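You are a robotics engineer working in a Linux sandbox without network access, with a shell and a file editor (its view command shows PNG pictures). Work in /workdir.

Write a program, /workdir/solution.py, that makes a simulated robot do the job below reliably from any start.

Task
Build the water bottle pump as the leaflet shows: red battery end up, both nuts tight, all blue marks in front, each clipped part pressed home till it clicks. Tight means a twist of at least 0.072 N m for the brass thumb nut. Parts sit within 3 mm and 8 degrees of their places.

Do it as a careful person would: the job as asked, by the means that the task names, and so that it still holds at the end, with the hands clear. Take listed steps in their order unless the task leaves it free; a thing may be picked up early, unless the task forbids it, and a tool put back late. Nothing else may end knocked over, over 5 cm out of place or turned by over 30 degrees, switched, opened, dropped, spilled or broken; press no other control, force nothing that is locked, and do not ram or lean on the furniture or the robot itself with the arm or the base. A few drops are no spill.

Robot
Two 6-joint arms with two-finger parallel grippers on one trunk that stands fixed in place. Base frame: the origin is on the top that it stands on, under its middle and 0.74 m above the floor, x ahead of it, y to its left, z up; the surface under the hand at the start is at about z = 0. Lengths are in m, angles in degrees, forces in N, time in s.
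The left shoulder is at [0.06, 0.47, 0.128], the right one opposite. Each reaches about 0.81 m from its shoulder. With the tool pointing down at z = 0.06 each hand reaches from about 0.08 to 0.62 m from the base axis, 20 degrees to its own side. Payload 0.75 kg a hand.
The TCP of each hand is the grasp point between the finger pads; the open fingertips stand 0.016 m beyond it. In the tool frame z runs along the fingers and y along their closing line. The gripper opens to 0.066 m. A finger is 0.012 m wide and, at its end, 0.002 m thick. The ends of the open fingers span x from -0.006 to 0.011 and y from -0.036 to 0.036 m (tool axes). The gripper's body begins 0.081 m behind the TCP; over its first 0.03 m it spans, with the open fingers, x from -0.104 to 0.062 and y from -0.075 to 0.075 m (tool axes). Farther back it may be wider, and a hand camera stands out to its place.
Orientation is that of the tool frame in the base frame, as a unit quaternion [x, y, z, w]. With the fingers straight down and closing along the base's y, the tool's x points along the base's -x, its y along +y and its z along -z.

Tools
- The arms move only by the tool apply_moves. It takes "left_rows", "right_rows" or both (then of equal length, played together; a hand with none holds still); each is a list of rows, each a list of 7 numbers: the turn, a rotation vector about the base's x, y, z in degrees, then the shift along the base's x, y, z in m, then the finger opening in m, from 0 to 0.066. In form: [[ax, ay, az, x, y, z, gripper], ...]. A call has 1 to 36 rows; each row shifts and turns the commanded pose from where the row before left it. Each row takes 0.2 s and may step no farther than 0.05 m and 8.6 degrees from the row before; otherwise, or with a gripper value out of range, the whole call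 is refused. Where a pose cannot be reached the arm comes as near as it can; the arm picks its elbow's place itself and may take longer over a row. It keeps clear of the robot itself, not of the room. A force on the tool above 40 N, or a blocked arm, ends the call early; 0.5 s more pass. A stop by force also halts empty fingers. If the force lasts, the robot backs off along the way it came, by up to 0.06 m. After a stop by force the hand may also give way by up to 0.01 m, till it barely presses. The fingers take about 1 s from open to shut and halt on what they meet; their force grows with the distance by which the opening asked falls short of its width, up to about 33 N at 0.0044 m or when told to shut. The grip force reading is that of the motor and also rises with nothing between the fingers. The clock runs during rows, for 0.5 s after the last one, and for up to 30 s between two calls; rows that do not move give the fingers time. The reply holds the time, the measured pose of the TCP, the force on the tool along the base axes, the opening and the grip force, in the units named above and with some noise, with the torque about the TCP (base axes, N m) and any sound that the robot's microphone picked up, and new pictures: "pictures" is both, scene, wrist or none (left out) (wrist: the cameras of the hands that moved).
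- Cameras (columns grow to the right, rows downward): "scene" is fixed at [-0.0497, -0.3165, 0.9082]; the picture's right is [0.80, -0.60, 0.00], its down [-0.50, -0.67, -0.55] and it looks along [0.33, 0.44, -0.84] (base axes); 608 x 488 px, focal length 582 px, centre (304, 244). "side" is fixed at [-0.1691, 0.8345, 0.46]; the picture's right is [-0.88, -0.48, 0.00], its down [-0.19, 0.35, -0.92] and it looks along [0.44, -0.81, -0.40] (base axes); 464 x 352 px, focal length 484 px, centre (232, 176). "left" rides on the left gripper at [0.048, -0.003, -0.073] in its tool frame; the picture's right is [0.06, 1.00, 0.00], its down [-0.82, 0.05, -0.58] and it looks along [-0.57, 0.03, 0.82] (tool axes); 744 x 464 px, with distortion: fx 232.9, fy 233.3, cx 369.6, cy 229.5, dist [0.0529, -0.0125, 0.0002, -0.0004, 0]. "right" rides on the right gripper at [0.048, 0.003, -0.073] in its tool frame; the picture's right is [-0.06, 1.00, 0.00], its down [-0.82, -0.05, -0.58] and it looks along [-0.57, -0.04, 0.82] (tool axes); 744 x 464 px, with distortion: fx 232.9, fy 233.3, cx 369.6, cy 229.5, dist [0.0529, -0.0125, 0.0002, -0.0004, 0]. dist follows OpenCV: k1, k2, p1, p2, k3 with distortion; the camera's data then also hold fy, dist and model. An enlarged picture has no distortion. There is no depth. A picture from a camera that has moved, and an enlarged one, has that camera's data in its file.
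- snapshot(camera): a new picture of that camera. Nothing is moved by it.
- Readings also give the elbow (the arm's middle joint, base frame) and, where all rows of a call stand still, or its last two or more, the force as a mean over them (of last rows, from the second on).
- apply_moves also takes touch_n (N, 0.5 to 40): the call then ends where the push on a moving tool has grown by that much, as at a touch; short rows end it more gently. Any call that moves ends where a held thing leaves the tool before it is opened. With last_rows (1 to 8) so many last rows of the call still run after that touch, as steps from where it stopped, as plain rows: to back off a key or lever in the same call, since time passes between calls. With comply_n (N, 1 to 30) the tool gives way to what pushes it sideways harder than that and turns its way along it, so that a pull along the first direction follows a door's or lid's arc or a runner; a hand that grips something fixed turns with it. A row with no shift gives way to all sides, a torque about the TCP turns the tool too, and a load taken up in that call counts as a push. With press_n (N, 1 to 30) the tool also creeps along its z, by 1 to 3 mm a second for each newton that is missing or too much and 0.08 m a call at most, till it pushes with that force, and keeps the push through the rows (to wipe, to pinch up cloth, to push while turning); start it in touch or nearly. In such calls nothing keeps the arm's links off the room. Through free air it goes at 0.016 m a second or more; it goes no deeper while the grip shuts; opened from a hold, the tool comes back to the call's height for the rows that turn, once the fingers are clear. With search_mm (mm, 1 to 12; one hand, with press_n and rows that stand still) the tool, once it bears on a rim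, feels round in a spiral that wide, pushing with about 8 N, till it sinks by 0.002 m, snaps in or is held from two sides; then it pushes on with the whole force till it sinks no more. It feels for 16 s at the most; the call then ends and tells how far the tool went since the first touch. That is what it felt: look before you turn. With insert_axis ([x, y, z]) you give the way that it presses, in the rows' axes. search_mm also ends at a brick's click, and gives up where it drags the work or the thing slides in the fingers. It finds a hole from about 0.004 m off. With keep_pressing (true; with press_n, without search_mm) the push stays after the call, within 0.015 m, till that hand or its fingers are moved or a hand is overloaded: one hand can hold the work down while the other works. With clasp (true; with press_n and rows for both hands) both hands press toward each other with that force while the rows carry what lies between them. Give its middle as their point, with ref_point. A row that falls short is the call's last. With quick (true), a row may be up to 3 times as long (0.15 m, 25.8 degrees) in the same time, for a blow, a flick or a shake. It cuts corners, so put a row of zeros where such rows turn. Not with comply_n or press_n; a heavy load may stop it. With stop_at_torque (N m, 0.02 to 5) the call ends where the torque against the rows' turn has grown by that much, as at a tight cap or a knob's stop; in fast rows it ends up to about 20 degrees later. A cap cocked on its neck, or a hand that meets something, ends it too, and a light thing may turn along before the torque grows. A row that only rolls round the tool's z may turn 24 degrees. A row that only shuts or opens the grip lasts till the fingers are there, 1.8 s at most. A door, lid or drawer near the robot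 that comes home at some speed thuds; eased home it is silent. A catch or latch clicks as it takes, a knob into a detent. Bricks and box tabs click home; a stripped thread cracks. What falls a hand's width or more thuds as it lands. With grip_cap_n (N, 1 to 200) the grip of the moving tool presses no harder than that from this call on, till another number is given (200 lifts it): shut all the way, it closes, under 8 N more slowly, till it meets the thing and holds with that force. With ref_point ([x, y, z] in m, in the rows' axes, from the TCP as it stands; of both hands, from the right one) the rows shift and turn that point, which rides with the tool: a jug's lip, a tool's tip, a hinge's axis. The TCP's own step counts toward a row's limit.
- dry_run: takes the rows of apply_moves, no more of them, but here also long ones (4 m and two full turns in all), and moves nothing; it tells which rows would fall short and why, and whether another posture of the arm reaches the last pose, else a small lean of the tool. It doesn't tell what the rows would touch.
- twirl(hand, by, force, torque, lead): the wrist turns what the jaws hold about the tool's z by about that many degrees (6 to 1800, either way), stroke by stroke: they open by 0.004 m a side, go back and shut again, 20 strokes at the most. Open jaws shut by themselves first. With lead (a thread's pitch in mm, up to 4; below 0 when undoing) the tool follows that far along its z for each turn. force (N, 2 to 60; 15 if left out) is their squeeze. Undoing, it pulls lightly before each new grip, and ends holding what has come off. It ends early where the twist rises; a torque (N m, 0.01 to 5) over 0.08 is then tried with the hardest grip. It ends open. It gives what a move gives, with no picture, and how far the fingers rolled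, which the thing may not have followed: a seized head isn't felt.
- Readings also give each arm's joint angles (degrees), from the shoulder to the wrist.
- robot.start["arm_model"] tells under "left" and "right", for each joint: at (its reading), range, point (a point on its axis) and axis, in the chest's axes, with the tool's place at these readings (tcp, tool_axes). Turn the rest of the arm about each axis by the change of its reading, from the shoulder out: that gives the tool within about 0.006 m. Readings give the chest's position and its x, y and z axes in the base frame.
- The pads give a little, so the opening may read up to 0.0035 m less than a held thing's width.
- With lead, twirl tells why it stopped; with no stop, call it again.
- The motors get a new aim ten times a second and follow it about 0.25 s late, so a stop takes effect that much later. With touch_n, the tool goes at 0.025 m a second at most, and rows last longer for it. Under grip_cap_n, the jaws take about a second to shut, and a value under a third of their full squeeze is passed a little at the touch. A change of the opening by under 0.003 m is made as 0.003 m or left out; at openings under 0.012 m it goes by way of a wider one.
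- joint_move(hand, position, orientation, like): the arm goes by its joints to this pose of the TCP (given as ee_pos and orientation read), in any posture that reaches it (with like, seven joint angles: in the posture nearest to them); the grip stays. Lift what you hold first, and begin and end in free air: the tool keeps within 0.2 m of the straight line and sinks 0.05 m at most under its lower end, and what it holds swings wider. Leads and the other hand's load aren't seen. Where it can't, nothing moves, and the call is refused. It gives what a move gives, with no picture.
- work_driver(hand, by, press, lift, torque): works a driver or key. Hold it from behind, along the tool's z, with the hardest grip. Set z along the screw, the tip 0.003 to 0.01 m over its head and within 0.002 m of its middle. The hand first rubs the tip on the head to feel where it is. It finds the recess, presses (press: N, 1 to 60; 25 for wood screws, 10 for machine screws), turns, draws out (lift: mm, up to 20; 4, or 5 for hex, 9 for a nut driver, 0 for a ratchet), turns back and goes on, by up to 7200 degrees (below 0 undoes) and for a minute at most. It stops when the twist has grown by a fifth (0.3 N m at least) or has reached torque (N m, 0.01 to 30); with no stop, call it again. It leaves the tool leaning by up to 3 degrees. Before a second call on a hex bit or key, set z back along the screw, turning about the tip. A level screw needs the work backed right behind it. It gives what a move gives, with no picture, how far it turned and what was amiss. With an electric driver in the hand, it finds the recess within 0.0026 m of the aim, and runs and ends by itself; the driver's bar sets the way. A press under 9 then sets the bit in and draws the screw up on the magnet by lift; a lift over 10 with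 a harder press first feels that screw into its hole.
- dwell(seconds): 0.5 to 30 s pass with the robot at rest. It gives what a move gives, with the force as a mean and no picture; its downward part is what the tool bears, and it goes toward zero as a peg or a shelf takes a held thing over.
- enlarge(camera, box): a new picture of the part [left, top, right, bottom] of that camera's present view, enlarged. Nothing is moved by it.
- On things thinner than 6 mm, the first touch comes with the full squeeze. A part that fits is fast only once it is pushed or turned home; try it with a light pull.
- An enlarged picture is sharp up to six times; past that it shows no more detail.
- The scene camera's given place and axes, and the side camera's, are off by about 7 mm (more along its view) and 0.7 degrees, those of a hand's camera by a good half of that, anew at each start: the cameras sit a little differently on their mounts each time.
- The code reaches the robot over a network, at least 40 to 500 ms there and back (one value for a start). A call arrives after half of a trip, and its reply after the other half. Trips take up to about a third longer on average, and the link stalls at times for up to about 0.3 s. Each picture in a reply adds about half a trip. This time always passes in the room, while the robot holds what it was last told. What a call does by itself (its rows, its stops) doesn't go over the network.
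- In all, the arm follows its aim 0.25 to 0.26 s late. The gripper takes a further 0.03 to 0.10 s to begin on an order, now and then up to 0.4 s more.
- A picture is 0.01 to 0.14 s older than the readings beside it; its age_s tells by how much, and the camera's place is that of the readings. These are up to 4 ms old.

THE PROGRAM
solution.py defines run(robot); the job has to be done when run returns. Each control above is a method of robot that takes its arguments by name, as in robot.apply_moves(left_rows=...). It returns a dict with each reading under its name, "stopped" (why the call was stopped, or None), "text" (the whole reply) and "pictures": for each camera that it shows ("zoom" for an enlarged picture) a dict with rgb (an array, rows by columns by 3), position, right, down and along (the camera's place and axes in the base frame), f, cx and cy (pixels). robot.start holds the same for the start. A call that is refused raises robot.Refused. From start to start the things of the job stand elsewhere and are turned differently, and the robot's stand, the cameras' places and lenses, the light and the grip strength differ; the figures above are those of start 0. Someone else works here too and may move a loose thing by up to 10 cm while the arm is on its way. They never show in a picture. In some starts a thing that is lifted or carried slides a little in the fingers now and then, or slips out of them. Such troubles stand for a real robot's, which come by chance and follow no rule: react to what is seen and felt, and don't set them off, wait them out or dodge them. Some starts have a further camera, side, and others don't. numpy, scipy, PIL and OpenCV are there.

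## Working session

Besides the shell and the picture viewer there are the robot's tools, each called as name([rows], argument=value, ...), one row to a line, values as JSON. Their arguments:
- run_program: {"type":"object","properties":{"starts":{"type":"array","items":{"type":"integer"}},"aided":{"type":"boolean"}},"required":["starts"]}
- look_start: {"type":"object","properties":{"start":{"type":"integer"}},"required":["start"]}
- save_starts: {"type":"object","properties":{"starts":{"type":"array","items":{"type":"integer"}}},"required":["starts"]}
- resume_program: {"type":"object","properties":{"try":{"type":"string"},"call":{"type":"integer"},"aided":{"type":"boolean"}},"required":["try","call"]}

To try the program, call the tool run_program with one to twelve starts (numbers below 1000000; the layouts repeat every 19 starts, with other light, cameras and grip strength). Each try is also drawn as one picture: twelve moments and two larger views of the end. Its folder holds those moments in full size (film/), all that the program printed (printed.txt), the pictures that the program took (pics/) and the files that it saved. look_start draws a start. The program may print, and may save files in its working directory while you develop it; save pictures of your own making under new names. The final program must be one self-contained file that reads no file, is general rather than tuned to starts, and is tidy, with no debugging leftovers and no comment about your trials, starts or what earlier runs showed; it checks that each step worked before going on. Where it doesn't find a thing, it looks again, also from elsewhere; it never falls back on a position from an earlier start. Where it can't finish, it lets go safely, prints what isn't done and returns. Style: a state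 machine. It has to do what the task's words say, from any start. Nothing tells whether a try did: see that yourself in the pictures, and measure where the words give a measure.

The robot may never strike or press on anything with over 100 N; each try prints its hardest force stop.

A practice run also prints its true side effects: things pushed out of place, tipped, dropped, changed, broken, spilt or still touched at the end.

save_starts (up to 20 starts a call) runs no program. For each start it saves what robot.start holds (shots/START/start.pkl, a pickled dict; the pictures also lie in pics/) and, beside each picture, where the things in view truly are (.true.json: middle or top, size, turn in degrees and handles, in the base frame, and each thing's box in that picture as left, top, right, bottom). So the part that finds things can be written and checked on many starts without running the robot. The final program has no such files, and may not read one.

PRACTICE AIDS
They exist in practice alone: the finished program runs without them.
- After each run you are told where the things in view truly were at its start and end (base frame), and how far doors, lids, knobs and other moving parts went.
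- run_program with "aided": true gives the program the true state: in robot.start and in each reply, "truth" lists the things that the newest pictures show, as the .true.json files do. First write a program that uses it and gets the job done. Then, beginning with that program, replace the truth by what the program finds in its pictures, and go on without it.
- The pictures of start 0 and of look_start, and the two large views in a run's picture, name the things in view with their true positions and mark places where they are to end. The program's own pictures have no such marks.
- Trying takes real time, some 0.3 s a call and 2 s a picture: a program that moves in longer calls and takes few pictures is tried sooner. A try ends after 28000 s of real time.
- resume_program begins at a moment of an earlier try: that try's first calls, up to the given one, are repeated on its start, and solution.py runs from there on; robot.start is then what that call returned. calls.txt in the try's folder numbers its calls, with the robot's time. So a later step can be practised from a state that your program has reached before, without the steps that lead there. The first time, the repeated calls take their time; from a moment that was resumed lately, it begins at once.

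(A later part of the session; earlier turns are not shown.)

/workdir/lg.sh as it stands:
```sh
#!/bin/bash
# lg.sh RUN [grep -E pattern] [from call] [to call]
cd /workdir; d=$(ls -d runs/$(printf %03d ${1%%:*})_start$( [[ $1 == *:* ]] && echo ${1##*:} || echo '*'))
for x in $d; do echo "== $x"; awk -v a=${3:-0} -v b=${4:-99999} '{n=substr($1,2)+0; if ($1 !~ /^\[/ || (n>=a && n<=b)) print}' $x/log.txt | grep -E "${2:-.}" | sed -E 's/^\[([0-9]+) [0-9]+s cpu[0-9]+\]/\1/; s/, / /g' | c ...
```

```bash
cd /workdir && W=200 ./lg.sh 26:23 "" 520 600 | head -90; W=200 ./lg.sh 26:19 "STATE screwing|centre|stroke|tighten" | head -70
```

```text
== runs/026_start23
520 STATE going_on nut 
520 STATE locating nut 
521    > joint_move {'hand': 'left'} None []
526 inspect nut 0.786 [0.75 0.77 0.75] [0.02 -0.18 -0.83] [0.0 0.0 1.0]
526 STATE taking nut 
526 plan nut 0.541 r(23,-6 t0@34 x@3 p0 c0.0 o4.5) r(33,0 t0@0 x@179 p0 c0.0 o3.0)
528   approach 24.0 [0.89 2.07 0.62] [0.29 -0.26 0.41] [-0.1 0.5 2.5]
529 last look nut 0.647 127 [0.01 0.0 0.0 -0.07 0.1 0.27]
530   approach 15.0 [0.43 0.88 0.38] [0.28 -0.28 0.37] [0.4 0.9 2.3]
531   approach 9.0 [0.28 0.22 0.5] [0.27 -0.29 0.46] [-0.4 0.5 1.6]
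532   approach 4.0 [0.23 -0.13 0.61] [0.27 -0.3 0.44] [0.3 1.3 1.9]
533   approach 0.0 [0.15 -0.16 -0.06] [0.26 -0.19 0.43] [1.0 1.8 1.9]
534 gripped 13.5 14.5 33.0
536 hold nut [1.0 0.9] 0.635 78 [0.04 0.16 -0.02 0.34 0.12 -0.44] 13.5
536 STATE carrying nut 
536 plan nut 0.242 held r(33,0 t0@81 x@89 p0 c0 o3.0)
539   approach 20.5 [0.17 1.54 2.61] [0.05 0.08 0.34] [1.0 2.7 -0.3]
544 gauge nut [1.0 0.84] 0.441 130 [-0.58 0.99 -0.01 -0.19 0.26 -0.02] 13.5
544 pump 0.603 540 [-0.01 -0.01 -1.21 0.09 0.75 0.0] [0.0 0.0 -0.3 -0.04 -0.74 -0.23]
545   approach 17.5 [1.87 -0.55 -0.13] [0.45 -0.61 -0.01] [3.2 3.9 2.4]
546   approach 14.5 [1.69 -0.95 -1.41] [0.2 -0.36 -0.19] [2.9 5.2 2.1]
547   approach 11.5 [1.36 -1.05 -2.61] [-0.04 -0.28 -0.21] [3.5 6.8 2.2]
548   approach 17.5 [0.53 -0.49 -0.22] [0.28 -0.45 -0.25] [-4.2 -7.4 -1.7]
549   approach 14.5 [0.26 0.52 0.87] [0.36 -0.53 -0.18] [3.6 5.6 1.9]
550   approach 11.5 [-0.23 -0.34 -2.12] [-0.05 -0.28 -0.21] [4.6 7.9 2.5]
551   sink 4.0 [0.26 -0.33 4.07] [6.5 10.1 3.1] 
552   sink 4.073 [0.25 -0.39 3.97] [6.1 8.8 4.4] 
553   sink 6.5 [0.32 -0.46 3.94] [5.5 8.4 6.1] 
553 sunk nut 0 3.937
553 STATE releasing nut 
555 STATE checking nut 
561 pump 0.709 710 [-0.07 -0.06 -0.23 -0.1 0.04 -0.29] [0.0 0.0 -1.51 0.05 0.01 0.0]
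561 RESULT nut 0.616 [0.0 -0.26 -0.0 -0.37 0.19 4.3]
561 STATE screwing nut 
563   approach 20.0 [1.08 0.79 2.51] [-0.42 0.52 0.18] [6.2 9.4 2.4]
564   approach 14.0 [0.35 -0.66 -1.31] [-0.64 0.65 0.21] [7.2 10.6 3.1]
565   approach 8.0 [0.02 -0.6 -0.72] [-0.64 0.66 0.17] [6.4 12.1 2.1]
566   approach 2.0 [0.0 -0.54 -0.03] [-0.64 0.66 0.14] [4.8 8.4 1.6]
567   centre [1.79 -1.66 -0.75] 0.308
568   centre [2.5 -0.72 -3.59] 0.905
569   centre [2.24 -1.13 -3.57] 0.686
571    > apply_moves {'stop_at_torque': 0.1} None ["right joints allow a turn about the tool's z of: [0.0 -340.0]"]
571   stroke 334.72 [0.87 0.04 -0.64] [1.5 2.2 1.4] [-0.16 0.08 0.09] 13.5 
572   centre [1.37 0.93 -3.77] 0.542
573   centre [-0.31 -0.71 -3.16] 0.364
574   centre [-0.66 -0.98 -2.24] 0.242
576    > apply_moves {'stop_at_torque': 0.1} None ["right joints allow a turn about the tool's z of: [0.0 -340.0]"]
576   stroke 335.313 [-0.02 0.81 0.26] [3.2 6.1 1.1] [0.08 -0.04 0.02] 12.5 
577   centre [-0.69 0.59 -3.47] 0.304
578   centre [-0.26 1.05 -1.27] 0.433
579    > apply_moves {'stop_at_torque': 0.1} None ["right joints allow a turn about the tool's z of: [0.0 -340.0]"]
579   stroke 335.371 [0.85 1.64 0.55] [-0.2 -1.0 0.5] [0.0 0.01 0.07] 13.5 
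580   centre [1.09 2.94 -3.36] 0.429
581   centre [-0.01 1.75 -3.43] 0.131
582   centre [-0.91 0.3 -2.91] 0.449
584    > apply_moves {'stop_at_torque': 0.1} None ["right joints allow a turn about the tool's z of: [0.0 -340.0]"]
584   stroke 335.697 [-3.33 1.41 8.66] [0.3 0.8 -0.2] [0.08 -0.06 0.05] 12.5 
585   centre [-1.79 0.71 2.94] 0.235
586   centre [-1.23 1.66 2.93] 0.42
587   centre [-1.24 1.69 2.93] 0.43
589    > apply_moves {'stop_at_torque': 0.1} stopped in row 16 (right hand): the held thing left the tool; the commanded pose is now the measured one ["right joints allow a turn about the tool's z of:
589   stroke 300.334 [-3.95 1.19 5.29] [3.2 6.1 1.9] [0.0 0.06 0.0] 0.0 
591 TROUBLE the nut does not get tight
591 STATE recovering nut 
592    > dwell {'seconds': 0.5} None []
593    > dwell {'seconds': 0.5} None []
593 STATE checking nut 
594    > joint_move {'hand': 'right'} None []
598 pump 0.331 585 [0.06 0.02 0.33 -0.54 1.93 0.02] [0.0 0.0 -1.73 -0.04 0.05 -0.29]
598 RESULT nut 0.215 [2.91 -1.7 0.01 1.7 4.84 0.23]
598 STATE locating nut 
== runs/026_start19
464 STATE screwing nut 
472   centre [0.38 -0.34 0.11] 0.16
473   stroke 334.494 [0.59 0.64 0.34] [1.6 -1.8 0.4] [0.04 0.04 0.04] 13.2 
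474   centre [0.17 0.11 -1.68] 0.223
475   stroke 334.931 [-0.09 0.77 -0.26] [-0.2 0.8 0.0] [-0.17 -0.1 0.11] 12.5 
476   centre [-1.28 0.9 -2.39] 0.483
477   centre [-0.78 0.02 -0.18] 0.636
478   stroke 335.119 [0.42 -0.71 2.01] [-1.7 2.0 -0.3] [0.1 0.08 0.07] 13.5 
479   centre [0.22 -1.63 -0.3] 0.48
480   centre [-0.3 -0.7 -1.7] 0.557
481   centre [-0.51 -0.36 -1.79] 0.717
483   stroke 335.158 [-0.54 0.4 0.11] [1.6 -2.5 0.0] [0.02 0.02 0.05] 12.5 
484   centre [-0.34 0.07 -1.89] 0.819
485   centre [-0.96 0.63 -1.29] 1.07
486   centre [-0.64 0.3 -0.39] 0.973
487   stroke 334.996 [0.51 -0.17 1.92] [1.8 -2.1 -0.7] [0.03 -0.08 0.1] 13.5 
488   centre [-0.11 0.38 -0.08] 0.885
489   stroke 334.682 [0.28 0.55 2.21] [2.3 -2.2 0.0] [0.04 0.05 0.07] 12.5 
490   centre [0.26 0.56 0.21] 0.813
491   stroke 178.196 [-1.11 0.6 2.39] [1.2 -0.8 1.1] [0.06 0.08 -0.14] 12.5 
492   centre [-1.09 0.81 0.4] 1.094
494   tighten 2.635 0.05 0.07 12.9
495   tighten 5.733 0.06 0.07 12.5
496   tighten 8.942 0.11 0.07 12.5
497   tighten 12.855 0.21 0.07 12.5
497   stroke 12.888 [-0.23 0.46 2.21] [1.4 -1.5 0.0] [0.01 0.01 0.21] 12.5 
541 STATE screwing nut 
548   centre [0.79 0.56 -1.32] 0.534
549   stroke 334.434 [-0.39 0.57 -0.01] [2.5 -5.5 2.2] [0.07 0.1 0.06] 13.5 
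550   centre [-0.06 0.91 -1.9] 0.433
551   centre [0.14 0.35 -0.5] 0.593
552   stroke 335.047 [0.61 -0.38 1.0] [0.6 -1.2 0.4] [0.09 0.16 0.09] 12.5 
553   centre [-0.44 -0.35 -1.92] 0.125
554   centre [-1.11 0.4 -0.44] 0.282
555   stroke 334.725 [-0.12 -0.69 2.98] [-1.7 1.6 0.2] [-0.07 -0.04 0.04] 13.5 
556   centre [-0.36 -1.34 0.66] 0.382
557   stroke 334.65 [0.41 -1.4 2.69] [1.5 -1.7 0.0] [0.14 0.06 0.05] 12.5 
558   centre [0.49 -2.16 2.97] 0.372
559   centre [-0.24 -1.08 0.47] 0.13
560   stroke 334.985 [-0.3 -0.14 1.49] [1.7 -3.6 -0.2] [0.08 -0.04 0.04] 13.2 
561   centre [-0.74 -0.12 -0.42] 0.039
562   stroke 334.852 [-0.3 0.06 1.19] [2.7 -4.4 1.0] [0.12 -0.03 0.09] 12.5 
563   centre [-1.14 -0.22 -0.52] 0.039
564   stroke 174.112 [0.15 1.65 1.4] [2.7 -1.1 0.2] [0.05 0.01 -0.21] 12.5 
565   centre [-1.06 1.76 -0.64] 0.517
566   centre [-0.67 0.92 -2.2] 0.532
567   centre [-0.35 0.68 0.0] 0.454
569   tighten 3.145 0.06 0.055 12.5
570   tighten 6.028 0.11 0.055 12.5
571   tighten 9.501 0.16 0.055 12.5
572   tighten 13.033 0.25 0.055 12.5
572   stroke 13.344 [-0.7 0.15 1.98] [-1.0 -0.5 0.6] [0.12 0.09 0.25] 12.5 
```

```bash
cd /workdir && grep -l twirl runs/*/calls.txt exp/*.py src_*/*.py 2>/dev/null; ls runs | tr '\n' ' '; cat devhead.py; cat ed.py
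```

```text
runs/016_start3/calls.txt
exp/ins.py
002_start0 003_start1 003_start5 003_start9 004_start1 005_start1 005_start4 005_start5 006_start2 006_start3 007_start2 007_start24 007_start3 008_start2 008_start3 009_start3 010_start2 010_start3 011_start5 012_start0 012_start13 012_start6 013_start0 013_start11 013_start13 013_start15 013_start2 013_start6 014_start0 014_start1 014_start10 014_start12 014_start3 014_start4 014_start5 014_start7 014_start8 014_start9 015_start3 016_start3 017_start3 018_start2 018_start3 019_start3 020_start3 021_start3 022_start3 023_start3 024_start19 024_start20 024_start21 024_start23 024_start24 024_start25 024_start26 024_start27 024_start28 024_start29 025_start25 026_start19 026_start20 026_start21 026_start23 026_start24 026_start26 026_start27 026_start28 026_start29 026_start30 
# ---- development only ----
import pickle as _pk, time as _tm, sys as _sys
cv2.setNumThreads(1)
_LOG = open('log.txt', 'w', buffering=1)
_NOW = [0, 0]
UNITS = np.array([DEG] * 3 + [MM] * 3)
def log(*a):
    print(f'[{_NOW[0]} {_NOW[1]:.0f}s cpu{_tm.process_time():.0f}]', *[np.round(x, 2).tolist() if isinstance(x, np.ndarray) else round(float(x), 3) if isinstance(x, (float, np.floating)) else x for x in a], file=_LOG)
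trace = log
class Rec:
    def __init__(s, robot):
        s._r = robot; s.start = robot.start; s.Refused = robot.Refused
        s._f = open('rec.pkl', 'wb'); s.n = 0; s.spent = {}; s.truth = {}
        s._put('start', {}, robot.start)
    def _put(s, name, kw, r):
        s.last = r
        if "left_ee_pos" in r: s.full = r
        r = dict(r)
        _NOW[:] = s.n, r.get('time_s', _NOW[1])
        r['pictures'] = {c: dict(p, rgb=None) for c, p in r.get('pictures', {}).items()}
        _pk.dump((name, kw, r), s._f); s._f.flush()
    def __getattr__(s, name):
        f = getattr(s._r, name)
        def call(**kw):
            t = _tm.time()
            r = f(**kw)
            s.n += 1
            c = s.spent.setdefault(name, [0, 0]); c[0] += 1; c[1] = round(c[1] + _tm.time() - t, 2)
            s._put(name, kw, r)
            if r.get('stopped') or 'heard' in r or name not in ('apply_moves', 'enlarge') or len(kw) > 1 and name == 'apply_moves':
                log('   >', name, {k: v for k, v in kw.items() if 'rows' not in k and k not in ('position', 'like', 'orientation')}, r.get('stopped'), [l for l in r['text'].splitlines() if not l.startswith(('left_', 'right_', 'chest', 'time_s'))])
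            return r
        return call
_VIEWS = open('views.pkl', 'wb')
def keep(views, *tag):
    _pk.dump(dict(tag=tag, call=_NOW[0], views=[dict(T=v.T, f=v.f, centre=v.centre, grey=v.grey, png=cv2.imencode('.png', v.rgb)[1], clear=cv2.imencode('.png', (v.clear * 255).astype(np.uint8))[1], tag=tag) for v in views]), _VIEWS); _VIEWS.flush()
_SKIP = ("force", "torque", 'robot', 'arms', 'parts', 'fixtures', 'zones', 'chain', 'calibration', 'part', 'reply', 'q', 'width', 'shape')
def checkpoint(c, name):
    own = lambda o: {k: v for k, v in vars(o).items() if k not in _SKIP and type(v).__module__ in ('builtins', 'numpy') and not callable(v)}
    _pk.dump(dict(reply={k: v for k, v in c.robot.full.items() if k not in ("pictures", "truth")}, cell=own(c), base=c.base.T if c.fixtures else None, parts=[own(p) for p in c.parts], arms=[(dict(own(a), grasp=a.grasp and vars(a.grasp)), own(a.calibration), vars(a.chain), a.part and c.parts.index(a.part)) for a in c.arms]), open(f'ck_{_NOW[0]}.pkl', 'wb'))
    return ''
def restore(cls, robot, path):
    d = _pk.load(open(path, 'rb'))
    s0 = _pk.load(open('/workdir/shots/1/start.pkl', 'rb'))
    robot.start = {**s0, **robot.start, 'arm_model': s0['arm_model'], 'pictures': s0['pictures']}
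    robot.n = _NOW[0] = int(path.split('_')[-1][:-4])
    c = cls(robot); vars(c).update(d['cell']); c.lay_out(c.frame, True)
    if d.get('base') is not None: c.base.T = d['base']
    for p, v in zip(c.parts, d['parts']): vars(p).update(v, seat=p.seat)
    for a, (v, w, ch, i) in zip(c.arms, d['arms']):
        vars(a).update(v); vars(a.calibration).update(w); vars(a.chain).update(ch); a.grasp = a.grasp and Grasp(**a.grasp); a.note(robot.start); a.part = None if i is None else c.parts[i]
    return c
def guarded(f):
    def g(robot):
        import traceback
        try: f(robot)
        except Exception as e:
            log(traceback.format_exc()); print('EXC', repr(e)[:150])
    return g
def describe(t):
    if t is None: return 'held'
    z = t.tool[:3, 2]; x = t.tool[:3, 0]
    return f"{t.arm.name[0]}({t.tool[0,3]*100:.0f},{t.tool[1,3]*100:.0f} t{angle(z,-EZ)/DEG:.0f}@{np.arctan2(z[1],z[0])/DEG:.0f} x@{np.arctan2(x[1],x[0])/DEG:.0f} p{angle(t.grasp.T[:3,2],-EZ)/DEG:.0f} c{t.grasp.cost} o{(t.opening-t.grasp.width)*500:.1f})"
def sub(f,a,b,n=1):
    import glob
    f=glob.glob(f'/workdir/src/{f}*')[0];s=open(f).read();assert s.count(a)>=1,(f,a);open(f,'w').write(s.replace(a,b) if n==0 else s.replace(a,b,n))
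def between(f,a,z,b):
    import glob
    f=glob.glob(f'/workdir/src/{f}*')[0];s=open(f).read();i=s.index(a);j=s.index(z,i) if z else len(s);open(f,'w').write(s[:i]+b+s[j:])
```

```bash
cd /workdir && for s in 28 27; do W=170 ./lg.sh 26:$s "STATE screwing|centre|stroke|tighten|TROUBLE|stopped" 400 580| head -75; done
```

```text
== runs/026_start28
449 STATE screwing nut 
456   centre [-0.51 0.12 -0.74] 0.502
457   stroke 334.494 [-0.22 0.35 0.45] [-0.5 0.7 0.2] [0.02 -0.05 0.06] 13.4 
458   centre [-1.43 1.35 -2.45] 0.138
459   centre [0.07 -0.13 0.06] 0.384
460   stroke 335.286 [-0.05 -0.02 1.45] [-4.3 5.1 -0.4] [0.02 -0.05 0.04] 12.5 
461   centre [0.5 -1.08 -0.73] 0.542
462   stroke 334.876 [0.23 -0.01 1.25] [-3.5 4.9 0.8] [0.02 -0.03 0.03] 13.4 
463   centre [0.58 -0.84 -1.34] 0.392
464   stroke 334.71 [0.96 -0.84 0.66] [-1.6 2.7 -0.4] [0.1 -0.06 0.06] 12.8 
465   centre [0.38 -0.41 -1.35] 0.252
466   stroke 334.662 [0.73 -0.4 0.45] [-2.6 2.6 -0.8] [0.12 0.01 0.05] 12.5 
467   centre [1.29 -1.13 -2.25] 0.39
468   centre [1.18 -0.99 1.16] 0.385
469   centre [0.62 -0.18 -0.15] 0.19
470   stroke 335.009 [-0.14 1.07 1.43] [4.1 -5.0 -1.0] [0.11 0.05 0.09] 13.4 
471   centre [-1.23 2.19 -1.78] 0.448
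472   centre [-0.53 1.27 -0.37] 0.135
473    > apply_moves {'stop_at_torque': 0.1} stopped in row 10 (left hand): the torque grew by the amount asked; the commanded pose is now the measured one ["left joints 
473   stroke 166.97 [-0.84 0.37 1.15] [-0.5 -1.2 1.2] [0.03 0.07 -0.19] 12.5 
474   centre [-0.94 0.37 -0.85] 0.299
476   tighten 1.576 0.12 0.055 12.5
477   tighten 4.957 0.17 0.055 12.5
478   tighten 8.307 0.28 0.055 12.5
478   stroke 9.416 [0.65 0.35 1.25] [2.0 -3.6 5.3] [0.02 0.12 0.28] 12.5 
520 STATE screwing nut 
526   centre [2.71 -2.2 -0.82] 1.237
527   centre [2.76 -0.31 -4.15] 1.583
528   centre [2.79 -0.3 -4.16] 1.697
530   stroke 334.502 [1.74 0.46 2.15] [0.2 0.0 2.4] [0.0 0.04 0.12] 13.2 
531   centre [1.9 0.25 -4.31] 1.354
532   centre [0.57 -1.7 -3.38] 1.044
533   centre [-0.35 -1.64 -2.96] 0.935
535   stroke 335.021 [-0.82 -1.52 2.01] [2.6 4.3 1.0] [-0.06 -0.02 0.1] 2.4 thud
537 TROUBLE the nut does not get tight
551 TROUBLE the nut was not where it was expected
== runs/026_start27
480 STATE screwing nut 
487   centre [-3.27 -0.1 -2.5] 0.748
488   centre [-3.03 -0.52 -1.96] 0.442
489   centre [-2.33 -1.71 -1.26] 0.441
491   stroke 335.171 [-0.3 -0.4 2.06] [-1.3 1.7 4.8] [0.02 0.14 0.1] 12.6 
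492   centre [0.9 -1.86 0.63] 0.587
493   centre [-0.38 -0.37 -0.24] 0.277
494   stroke 334.851 [-0.38 1.46 -0.33] [0.9 -2.3 0.1] [-0.22 -0.14 0.09] 13.4 
495   centre [-1.27 1.86 -1.34] 0.164
496   centre [-0.33 0.7 0.24] 0.344
497   stroke 335.109 [1.29 -0.83 2.14] [1.8 -1.0 6.6] [0.13 0.18 0.05] 12.6 
498   centre [1.95 -1.41 -0.49] 0.773
499   centre [1.42 -0.94 -0.47] 0.517
500   centre [0.66 0.18 -2.26] 0.345
502    > apply_moves {'stop_at_torque': 0.1} stopped in row 7 (left hand): the torque grew by the amount asked; the commanded pose is now the measured one ["left joints a
502   stroke 102.434 [0.45 0.73 -0.24] [0.9 0.1 1.9] [0.08 0.03 -0.09] 13.4 
503   centre [0.71 1.29 -1.75] 0.33
504   centre [0.58 1.48 -1.05] 0.391
505   centre [0.98 0.78 -0.15] 0.39
507   tighten -63.109 0.07 0.09 13.4
508   tighten -59.616 0.08 0.09 13.4
509   tighten -56.419 0.09 0.09 13.4
510   tighten -53.081 0.08 0.09 13.4
511   tighten -49.046 0.05 0.09 13.4
512   tighten -45.809 0.08 0.09 13.4
513   tighten -42.424 0.07 0.09 13.4
514   tighten -38.884 0.06 0.09 13.4
515   tighten -35.606 0.07 0.09 13.4
516   tighten -31.676 0.05 0.09 13.4
517   tighten -28.44 0.05 0.09 13.4
518   tighten -24.785 0.07 0.09 13.4
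519   tighten -21.441 0.1 0.09 13.4
520   tighten -17.957 0.03 0.09 13.4
521   tighten -14.708 0.08 0.09 13.4
522   tighten -10.694 0.08 0.09 13.4
523   tighten -7.722 0.05 0.09 13.4
524   tighten -3.698 0.09 0.09 13.4
525   tighten -0.537 0.05 0.09 13.4
526   tighten 2.648 0.06 0.09 13.4
527   tighten 6.52 0.08 0.09 13.4
528   tighten 9.654 0.1 0.09 13.4
529   tighten 13.231 0.07 0.09 13.4
530   tighten 16.827 0.03 0.09 13.4
530   stroke 82.749 [1.22 -0.7 1.95] [-1.7 0.5 1.3] [-0.16 0.1 0.03] 13.4 
531   centre [1.68 -2.54 -0.09] 0.83
532   centre [1.89 -2.64 -0.09] 0.827
533   centre [-0.58 0.58 -1.75] 0.397
535   stroke 334.634 [0.36 0.67 -0.51] [4.2 -4.7 2.3] [0.08 0.01 0.11] 13.4 
536   centre [-19.16 -7.71 0.01] 1.778
537   centre [-19.39 -8.99 -0.99] 1.606
538   centre [-19.09 -9.29 -0.89] 1.606
540   stroke 334.717 [7.44 0.98 3.27] [0.8 -0.5 -0.2] [-0.01 -0.02 0.03] 0.0 
542 TROUBLE the nut does not get tight
572 TROUBLE the pump is not where it should be
```

```bash
cd /workdir && grep -n -B2 -A3 twirl runs/016_start3/log.txt | cut -c1-420 | head -60; grep -n -B12 -A12 twirl exp/ins.py | head -60; cat dev.py | head -60
```

```text
220-[367 644s cpu23]    > apply_moves {'press_n': 10, 'search_mm': 4, 'insert_axis': [0, 0, -1]} None ["left joints allow a turn about the tool's z of: [130.0, -210.0]", 'the left tool went since the first touch: [0.0005, -0.0007, -0.0006]']
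221-[367 644s cpu23]    search [1.74, -0.6, 4.13, -1.12, -0.51, 0.09] F [1.5, 0.7, 11.1] w 12.5
222:[368 727s cpu23]    > twirl {'hand': 'left', 'by': 1800, 'force': 20, 'torque': 0.1, 'lead': 0.7} the twist at the wrist rose to the torque asked for ['fingers rolled: 143.0', 'strokes: 5', 'stopped: the twist at the wrist rose to the torque asked for']
223:[368 727s cpu23]    twirl [7.07, -1.91, 5.81, -0.72, -1.82, -82.52] F [0.1, 0.5, 0.5] w 65.7
224-[369 728s cpu23]    open [7.61, -2.87, 5.79, -0.8, -2.09, -82.51] F [1.7, -1.7, 0.3] w 19.1
225-[371 730s cpu23]    > joint_move {'hand': 'left'} None []
226-[375 739s cpu23] RESULT nut 0.564 [0.79, 0.21, -0.07, 1.18, 1.17, 4.09]
--
247-[400 803s cpu26]    > apply_moves {'press_n': 10, 'search_mm': 4, 'insert_axis': [0, 0, -1]} None ["left joints allow a turn about the tool's z of: [230.0, -120.0]", 'the left tool went since the first touch: [-0.0004, 0.0025, -0.0005]']
248-[400 803s cpu26]    search [1.93, 0.24, 8.7, -2.43, -0.88, -1.02] F [-3.7, 2.5, 7.6] w 12.5
249:[401 854s cpu26]    > twirl {'hand': 'left', 'by': 1800, 'force': 20, 'torque': 0.1, 'lead': 0.7} the grip shut on nothing ['fingers rolled: 8.0', 'strokes: 1', 'stopped: the grip shut on nothing']
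250:[401 854s cpu26]    twirl [4.24, 0.35, 12.02, -1.07, -0.68, -56.18] F [0.1, -1.4, 0.5] w 0.0
251:[402 856s cpu26]    > twirl {'hand': 'left', 'by': 1800, 'force': 20, 'torque': 0.1, 'lead': 0.7} the jaws are shut, and hold nothing ['fingers rolled: 0.0', 'strokes: 0', 'stopped: the jaws are shut, and hold nothing']
252:[402 856s cpu26]    twirl [4.24, 0.35, 12.02, -1.07, -0.68, -56.18] F [1.0, -1.3, 0.6] w 0.0
253:[403 858s cpu26]    > twirl {'hand': 'left', 'by': 1800, 'force': 20, 'torque': 0.1, 'lead': 0.7} the jaws are shut, and hold nothing ['fingers rolled: 0.0', 'strokes: 0', 'stopped: the jaws are shut, and hold nothing']
254:[403 858s cpu26]    twirl [4.24, 0.35, 12.02, -1.07, -0.68, -56.18] F [1.0, -2.2, 1.9] w 0.0
255:[404 860s cpu26]    > twirl {'hand': 'left', 'by': 1800, 'force': 20, 'torque': 0.1, 'lead': 0.7} the jaws are shut, and hold nothing ['fingers rolled: 0.0', 'strokes: 0', 'stopped: the jaws are shut, and hold nothing']
256:[404 860s cpu26]    twirl [4.24, 0.35, 12.02, -1.07, -0.68, -56.18] F [1.3, -2.5, 2.2] w 0.0
257-[405 862s cpu26]    open [4.24, 0.35, 12.02, -1.07, -0.68, -56.18] F [2.1, -2.5, 0.2] w 21.1
258-[407 864s cpu26]    > joint_move {'hand': 'left'} None []
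259-[411 868s cpu26] RESULT nut 0.0 [3.1, 5.75, -0.55, -2.23, 1.47, -2.56]
14-    arm.approach(goal,-EZ,entry+np.array([8,5,2]),point)
15-    left=entry+2
16-    while left>-2:
17-        step=min(left+2.5,4 if entry-left<4 else 25);left-=step
18-        arm.slide(-EZ*step*MM,.03,point=point,free=False);state(arm,f'lower {left:.1f}',seat)
19-        if (arm.load.T[2,3]-seat[2,3])/MM>max(left,0)+3:
20-            raw(arm,press_n=10,search_mm=4,insert_axis=[0,0,-1]);state(arm,'search',seat)
21-            h=(arm.load.T[2,3]-seat[2,3])/MM
22-            if h>entry-2 or h<12: break
23-            left=h
24-    if part.name=='nut':
25-        for _ in range(4):
26:            arm.note(c.robot.twirl(hand=arm.name,by=1800,force=20,torque=.1,lead=.7));state(arm,'twirl',seat)
27-            if 'twist' in arm.reply['text']: break
28-    else:
29-        raw(arm,12,press_n=25,insert_axis=[0,0,-1]);state(arm,'press',seat)
30-    arm.opening=touch.opening;raw(arm,2);state(arm,'open',seat)
31-    arm.part=None;part.T=seat;part.fitted=True
32-    arm.note(c.robot.apply_moves(**{arm.name+'_rows':[[0,0,0,*(-c.clear_distance(arm,arm.T,-arm.T[:3,2],.03)/4*arm.T[:3,2]).tolist(),float(arm.opening)]]*4}))
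33-    arm.take_aim()
34-    views=c.close_ups(arm,part,.01);fit=fit_part(views,part.shape,seat,spread_of(3,2),3*MM,c.bodies([part])[1:])
35-    log('RESULT',part.name,fit.score,twist_between(seat,fit.T)/UNITS);keep(views,'result',part.name,fit.T)
36-    part.T=c.frame@part.seat
37-def build(c,names):
38-    for part in c.parts:
import pickle,glob,os,json,sys
import numpy as np, cv2
from PIL import Image
from lib import *
np.set_printoptions(precision=2,suppress=True,linewidth=200)
def rundir(k):
    if os.path.isdir(str(k)): return k
    if k in (None,'last'): return sorted(glob.glob('/workdir/runs/*'),key=os.path.getmtime)[-1]
    k=str(k)
    if ':' in k:
        a,b=k.split(':'); return sorted(glob.glob(f'/workdir/runs/{int(a):03d}_start{b}'))[0]
    return sorted(glob.glob(f'/workdir/runs/{int(k):03d}_*'))[0]
def load(k=None):
    d=rundir(k); out=[]
    with open(d+'/rec.pkl','rb') as f:
        while True:
            try: out.append(pickle.load(f))
            except EOFError: break
    return out
def chains(s=None):
    s=s or pickle.load(open('/workdir/shots/1/start.pkl','rb'))
    return {h:Chain(s['arm_model'][h],np.array(s['chest position'])) for h in ('left','right')}
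def rd(r,h='left'): return pose(Rotation.from_quat(r[h+'_orientation']).as_matrix(),r[h+'_ee_pos'])
def loadp(k=None):
    """records with lazily loaded pictures: p['file']"""
    d=rundir(k);R=load(k)
    import collections
    G=collections.defaultdict(dict)
    for f in glob.glob(d+'/pics/*.png'):
        n,c=os.path.basename(f)[:-4].split('_',1);G[int(n)][c]=f
    ns=iter(sorted(G))
    for n,kw,r in R:
        if r['pictures']:
            g=G[next(ns,None)]
            for c,p in r['pictures'].items(): p['file']=g.get(c)
    return R
def pic(p):
    return dict(p,rgb=np.array(Image.open(p['file']).convert('RGB')))
def draw(view,bodies,others=(),crop=True,size=460,col=(255,255,0),pad=25):
    E=visible_edges(view,bodies,others,most=3000)
    px=view.project(E[0]);px=px[view.shows(E[0])] if len(px) else px;H,W=view.clear.shape
    l,t,r,b=0,0,W,H
    if crop and len(px):
        l,r=int(max(0,px.real.min()-pad)),int(min(W,px.real.max()+pad));t,b=int(max(0,px.imag.min()-pad)),int(min(H,px.imag.max()+pad))
    s=size/max(r-l,b-t)
    im=(255*(view.rgb[t:b,l:r]/255.)**0.7).astype(np.uint8)
    im=cv2.resize(im,None,fx=s,fy=s,interpolation=cv2.INTER_CUBIC if s>1 else cv2.INTER_AREA)
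    for p in px:
        x,y=int((p.real+.5-l)*s),int((p.imag+.5-t)*s)
        if 0<=x<im.shape[1] and 0<=y<im.shape[0]: im[y:y+1+(size>500),x:x+2]=col
    return im
def tile(ims,out,cols=4):
    w=max(i.shape[1] for i in ims);rows=[ims[i:i+cols] for i in range(0,len(ims),cols)]
    hs=[max(i.shape[0] for i in r) for r in rows]
    W=np.zeros((sum(hs),w*min(cols,len(ims)),3),np.uint8);y=0
    for r,h in zip(rows,hs):
        for k,i in enumerate(r): W[y:y+i.shape[0],k*w:k*w+i.shape[1]]=i
        y+=h
    Image.fromarray(W).save(out)
def undist(p):
```

```bash
cd /workdir && cat src/a_geom.py | sed -n 1,153p; sed -n 60,120p dev.py
```

```text
import itertools
from dataclasses import dataclass, replace
from functools import lru_cache

import cv2
import numpy as np
from scipy.spatial import ConvexHull
from scipy.spatial.transform import Rotation

MM = 0.001
DEG = np.pi / 180
EX, EY, EZ = np.eye(3)


# ---------------------------------------------------------------------------
# Geometry: poses are 4 x 4 matrices, twists are [turn, shift]
# ---------------------------------------------------------------------------

def norm(v):
    return np.sqrt((np.asarray(v) ** 2).sum(-1))


def unit(v):
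    return v / np.maximum(norm(v), 1e-12)[..., None]


def rot(vector):
    return cv2.Rodrigues(np.asarray(vector, float))[0]


def rotvec(matrix):
    return Rotation.from_matrix(matrix[..., :3, :3]).as_rotvec()


def pose(R=None, p=(0, 0, 0)):
    T = np.eye(4)
    if R is not None:
        T[:3, :3] = R
    T[:3, 3] = p
    return T


def shift(x=0.0, y=0.0, z=0.0):
    return pose(None, (x, y, z))


def turn(axis, degrees):
    return pose(rot(np.asarray(axis) * degrees * DEG))


def inv(T):
    return np.linalg.inv(T)


def apply(T, points):
    return np.asarray(points) @ T[:3, :3].T + T[:3, 3]


def nudged(T, twist):
    """T turned about its own origin and shifted, both along the outer axes."""
    return pose(rot(twist[:3]) @ T[:3, :3], T[:3, 3] + twist[3:])


def twist_between(A, B):
    return np.r_[rotvec(B[:3, :3] @ A[:3, :3].T), B[:3, 3] - A[:3, 3]]


def swing(a, b):
    """The shortest rotation that takes direction a to direction b."""
    axis = np.cross(a, b)
    if norm(axis) < 1e-9:
        return np.eye(3) if a @ b > 0 else rot(np.pi * unit(np.cross(a, EX + 0.3 * EY)))
    return rot(unit(axis) * np.arctan2(norm(axis), a @ b))


def angle(a, b):
    return np.arctan2(norm(np.cross(a, b)), np.dot(a, b))


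def ball(middle, radius):
    """Points on a sphere."""
    return middle + radius * unit(np.array([way for way in itertools.product((-1.0, 0.0, 1.0), repeat=3) if any(way)]))


def level_grid(xs, ys, step):
    return np.array([(x, y, 0) for y in np.arange(*ys, step) for x in np.arange(*xs, step)])


def wrap(a):
    return (a + np.pi) % (2 * np.pi) - np.pi


class Chain:
    """Kinematics of one arm: waist, shoulder, elbow and a three-axis wrist."""

    JOINTS = [0, 1, 3, 4, 5, 6]

    def __init__(self, model, chest):
        at = np.array(model["at"])[self.JOINTS] * DEG
        points = np.array(model["point"])[self.JOINTS] + chest
        axes = np.array(model["axis"])[self.JOINTS]
        self.shoulder, elbow, wrist = points[1], points[2], points[4]
        tcp = np.array(model["tcp"]) + chest
        self.upper, self.fore, self.hand = norm(elbow - self.shoulder), norm(wrist - elbow), norm(tcp - wrist)
        self.signs = np.sign([axes[0, 2], 1, 1, axes[3] @ (wrist - elbow), 1, axes[5] @ (tcp - wrist)])
        self.limits = np.sort(np.array(model["range"])[self.JOINTS] * DEG * self.signs[:, None], axis=1)
        rise = elbow - self.shoulder
        self.crook = np.arctan2(rise @ np.cross(axes[1], EZ), rise[2]) - at[1]

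    def from_reading(self, angles):
        return np.array(angles)[self.JOINTS] * DEG * self.signs

    def to_reading(self, q):
        return np.insert(q * self.signs / DEG, 2, 0.0).tolist()

    def links(self, q):
        """The tool's pose, and a point on and the direction of each joint's axis."""
        R1 = rot(EZ * q[0])
        R3 = R1 @ rot(EY * (q[1] + q[2]))
        R4 = R3 @ rot(EZ * q[3])
        R6 = R4 @ rot(EY * q[4]) @ rot(EZ * q[5])
        elbow = self.shoulder + self.upper * (R1 @ rot(EY * (q[1] + self.crook)))[:, 2]
        wrist = elbow + self.fore * R3[:, 2]
        points = np.array([self.shoulder, self.shoulder, elbow, wrist, wrist, wrist])
        axes = np.array([EZ, R1[:, 1], R1[:, 1], R3[:, 2], R4[:, 1], R6[:, 2]])
        return pose(R6, wrist + self.hand * R6[:, 2]), points, axes

    def forward(self, q):
        return self.links(q)[0]

    def jacobian(self, q):
        T, points, axes = self.links(q)
        return np.vstack([axes.T, np.cross(axes, T[:3, 3] - points).T])

    def inverse(self, T):
        """Joint angles for one tool pose or many; out of reach, the arm is stretched."""
        R = T[..., :3, :3]
        w = T[..., :3, 3] - self.hand * R[..., 2] - self.shoulder
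        reach = norm(w)
        q0 = np.arctan2(w[..., 1], w[..., 0])
        cosine = (reach ** 2 - self.upper ** 2 - self.fore ** 2) / (2 * self.upper * self.fore)
        bend = np.arccos(np.clip(cosine, -1, 1))
        lean = (np.arccos(w[..., 2] / reach)
                - np.arctan2(self.fore * np.sin(bend), self.upper + self.fore * np.cos(bend)))
        forearm = Rotation.from_euler("ZY", np.stack([q0, lean + bend], -1).reshape(-1, 2)).as_matrix()
        W = np.swapaxes(forearm.reshape(R.shape), -1, -2) @ R
        return np.stack([q0, lean - self.crook, bend + self.crook, np.arctan2(W[..., 1, 2], W[..., 0, 2]),
                         np.arccos(np.clip(W[..., 2, 2], -1, 1)), np.arctan2(W[..., 2, 1], -W[..., 2, 0])], -1)

    def room(self, q):
        """How far (rad) the joints are from their limits and from a stretched elbow or wrist."""
        room = np.minimum(q - self.limits[:, 0], self.limits[:, 1] - q).min(-1)
        return np.minimum(room, np.minimum(q[..., 2] - self.crook, q[..., 4]) - 10 * DEG)
def undist(p):
    p=pic(p) if p.get('rgb') is None else p
    if 'dist' not in p: return p
    K=np.array([[p['f'],0,p['cx']-.5],[0,p['fy'],p['cy']-.5],[0,0,1]]);K2=K.copy();K2[1,1]=p['f']
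    return dict(p,rgb=cv2.undistort(p['rgb'],K,p['dist'],None,K2))
U6=np.array([DEG]*3+[MM]*3)
def trueframe(s): return shift(.345,.035 if int(s)%19 in(4,6,9,12,17,18) else .085,.009)
def ortho(v,T,a,b,ra,rb,res,grid=10,gam=.55):
    """plane through T's origin spanned by axes a (right), b (up); mm"""
    x,y=np.meshgrid(np.arange(*ra,res),np.arange(rb[1],rb[0],-res))
    im=sample(v.rgb,v.project(apply(T,(x[...,None]*a+y[...,None]*b)*MM)));im=(255*(im/255.)**gam).astype(np.uint8);o=im.copy()
    for u in range(-(-ra[0]//grid)*grid,ra[1],grid):
        c=int((u-ra[0])/res);cv2.line(o,(c,0),(c,len(o)),(255,255,0));cv2.putText(im,str(u),(c-10,12),0,.38,(0,255,255))
    for u in range(-(-rb[0]//grid)*grid,rb[1],grid):
        c=int((rb[1]-u)/res);cv2.line(o,(0,c),(o.shape[1],c),(255,255,0));cv2.putText(im,str(u),(0,c-2),0,.38,(0,255,255))
    return cv2.addWeighted(im,.8,o,.2,0)
import lib
lib.trace=lambda *a:None;lib.UNITS=UNITS=U6;lib.keep=lambda *a:None
def kept(k=None):
    out=[]
    with open(rundir(k)+'/views.pkl','rb') as f:
        while True:
            try: out.append(pickle.load(f))
            except (EOFError,pickle.UnpicklingError): break
    return out
def asview(d):
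    c=d['centre']+.5+.5j;v=View(dict(rgb=cv2.imdecode(d['png'],1),f=d['f'],cx=c.real,cy=c.imag),d['T'])
    v.clear=cv2.imdecode(d['clear'],0).astype(np.float32)/255;v.levels[0]*=v.clear[...,None];v.tag=d['tag'];v.grey=d.get('grey',0);return v
def describe(t):
    if t is None: return 'held'
    z = t.tool[:3, 2]; x = t.tool[:3, 0]
    return f"{t.arm.name[0]}({t.tool[0,3]*100:.0f},{t.tool[1,3]*100:.0f} t{angle(z,-EZ)/DEG:.0f}@{np.arctan2(z[1],z[0])/DEG:.0f} x@{np.arctan2(x[1],x[0])/DEG:.0f} p{angle(t.grasp.T[:3,2],-EZ)/DEG:.0f} c{t.grasp.cost} o{(t.opening-t.grasp.width)*500:.1f})"
lib.describe=describe
class Fake:
    Refused=ValueError
def offline(r,n=None,cls=None):
    d=rundir(r);fs=sorted(glob.glob(d+'/ck_*.pkl'),key=lambda f:int(f.split('_')[-1][:-4]));f=fs[-1] if n is None else f'{d}/ck_{n}.pkl'
    n=int(f.split('_')[-1][:-4]);R=load(r);ro=Fake();D=pickle.load(open(f,'rb'))
    ro.start=D.get('reply') or R[n][2];src=open('/workdir/devhead.py').read();g=dict(vars(lib),_pk=pickle,_NOW=[0,0]);exec(src[src.index('def restore'):src.index('def guarded')],g)
    return g['restore'](cls or lib.Scout,ro,f)
def truecell(s,cls=None,seed=None):
    from tru import things
    ro=Fake();ro.start=pickle.load(open('/workdir/shots/1/start.pkl','rb'));c=(cls or lib.Job)(ro);c.lay_out(trueframe(s),True)
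    N={'board':'circuit'}
    for t in things(s):
        n=t['name'].split()[-1];n=N.get(n,n) if 'parts' not in t['name'] else ''
        p=next((p for p in c.parts if p.name==n and p.T is None),None)
        if p:
            tl=t.get('tilt',0);tl=tl if tl>60 else 0
            p.T=shift(*t['centre'])@turn(EZ,t['yaw']+90)@turn(EY,-tl*(-1 if n=='motor' and 'FLIP' not in os.environ else 1))@shift(*-p.shape.middle)
            if n=='spout':
                Ts=[p.T@shift(*p.shape.middle)@turn(EZ,a)@shift(*-p.shape.middle) for a in range(-25,26)]
                g=[c.zones.distance(apply(T,p.shape.hull)).min() for T in Ts];p.T=shift(z=max(0,-max(g)))@Ts[np.argmax(g)] if tl else p.T
            if 5<t.get('tilt',0)<60: p.T[2,3]=.009
    for a in c.arms:
        if seed is not None: a.calibration.adopt(np.random.default_rng([seed,s,len(a.name)]).normal(size=18)*a.calibration.DOUBT*np.r_[np.ones(6)*.8,np.ones(6)*.4,np.zeros(6)])
        a.q=c.home(a)
    return c
```

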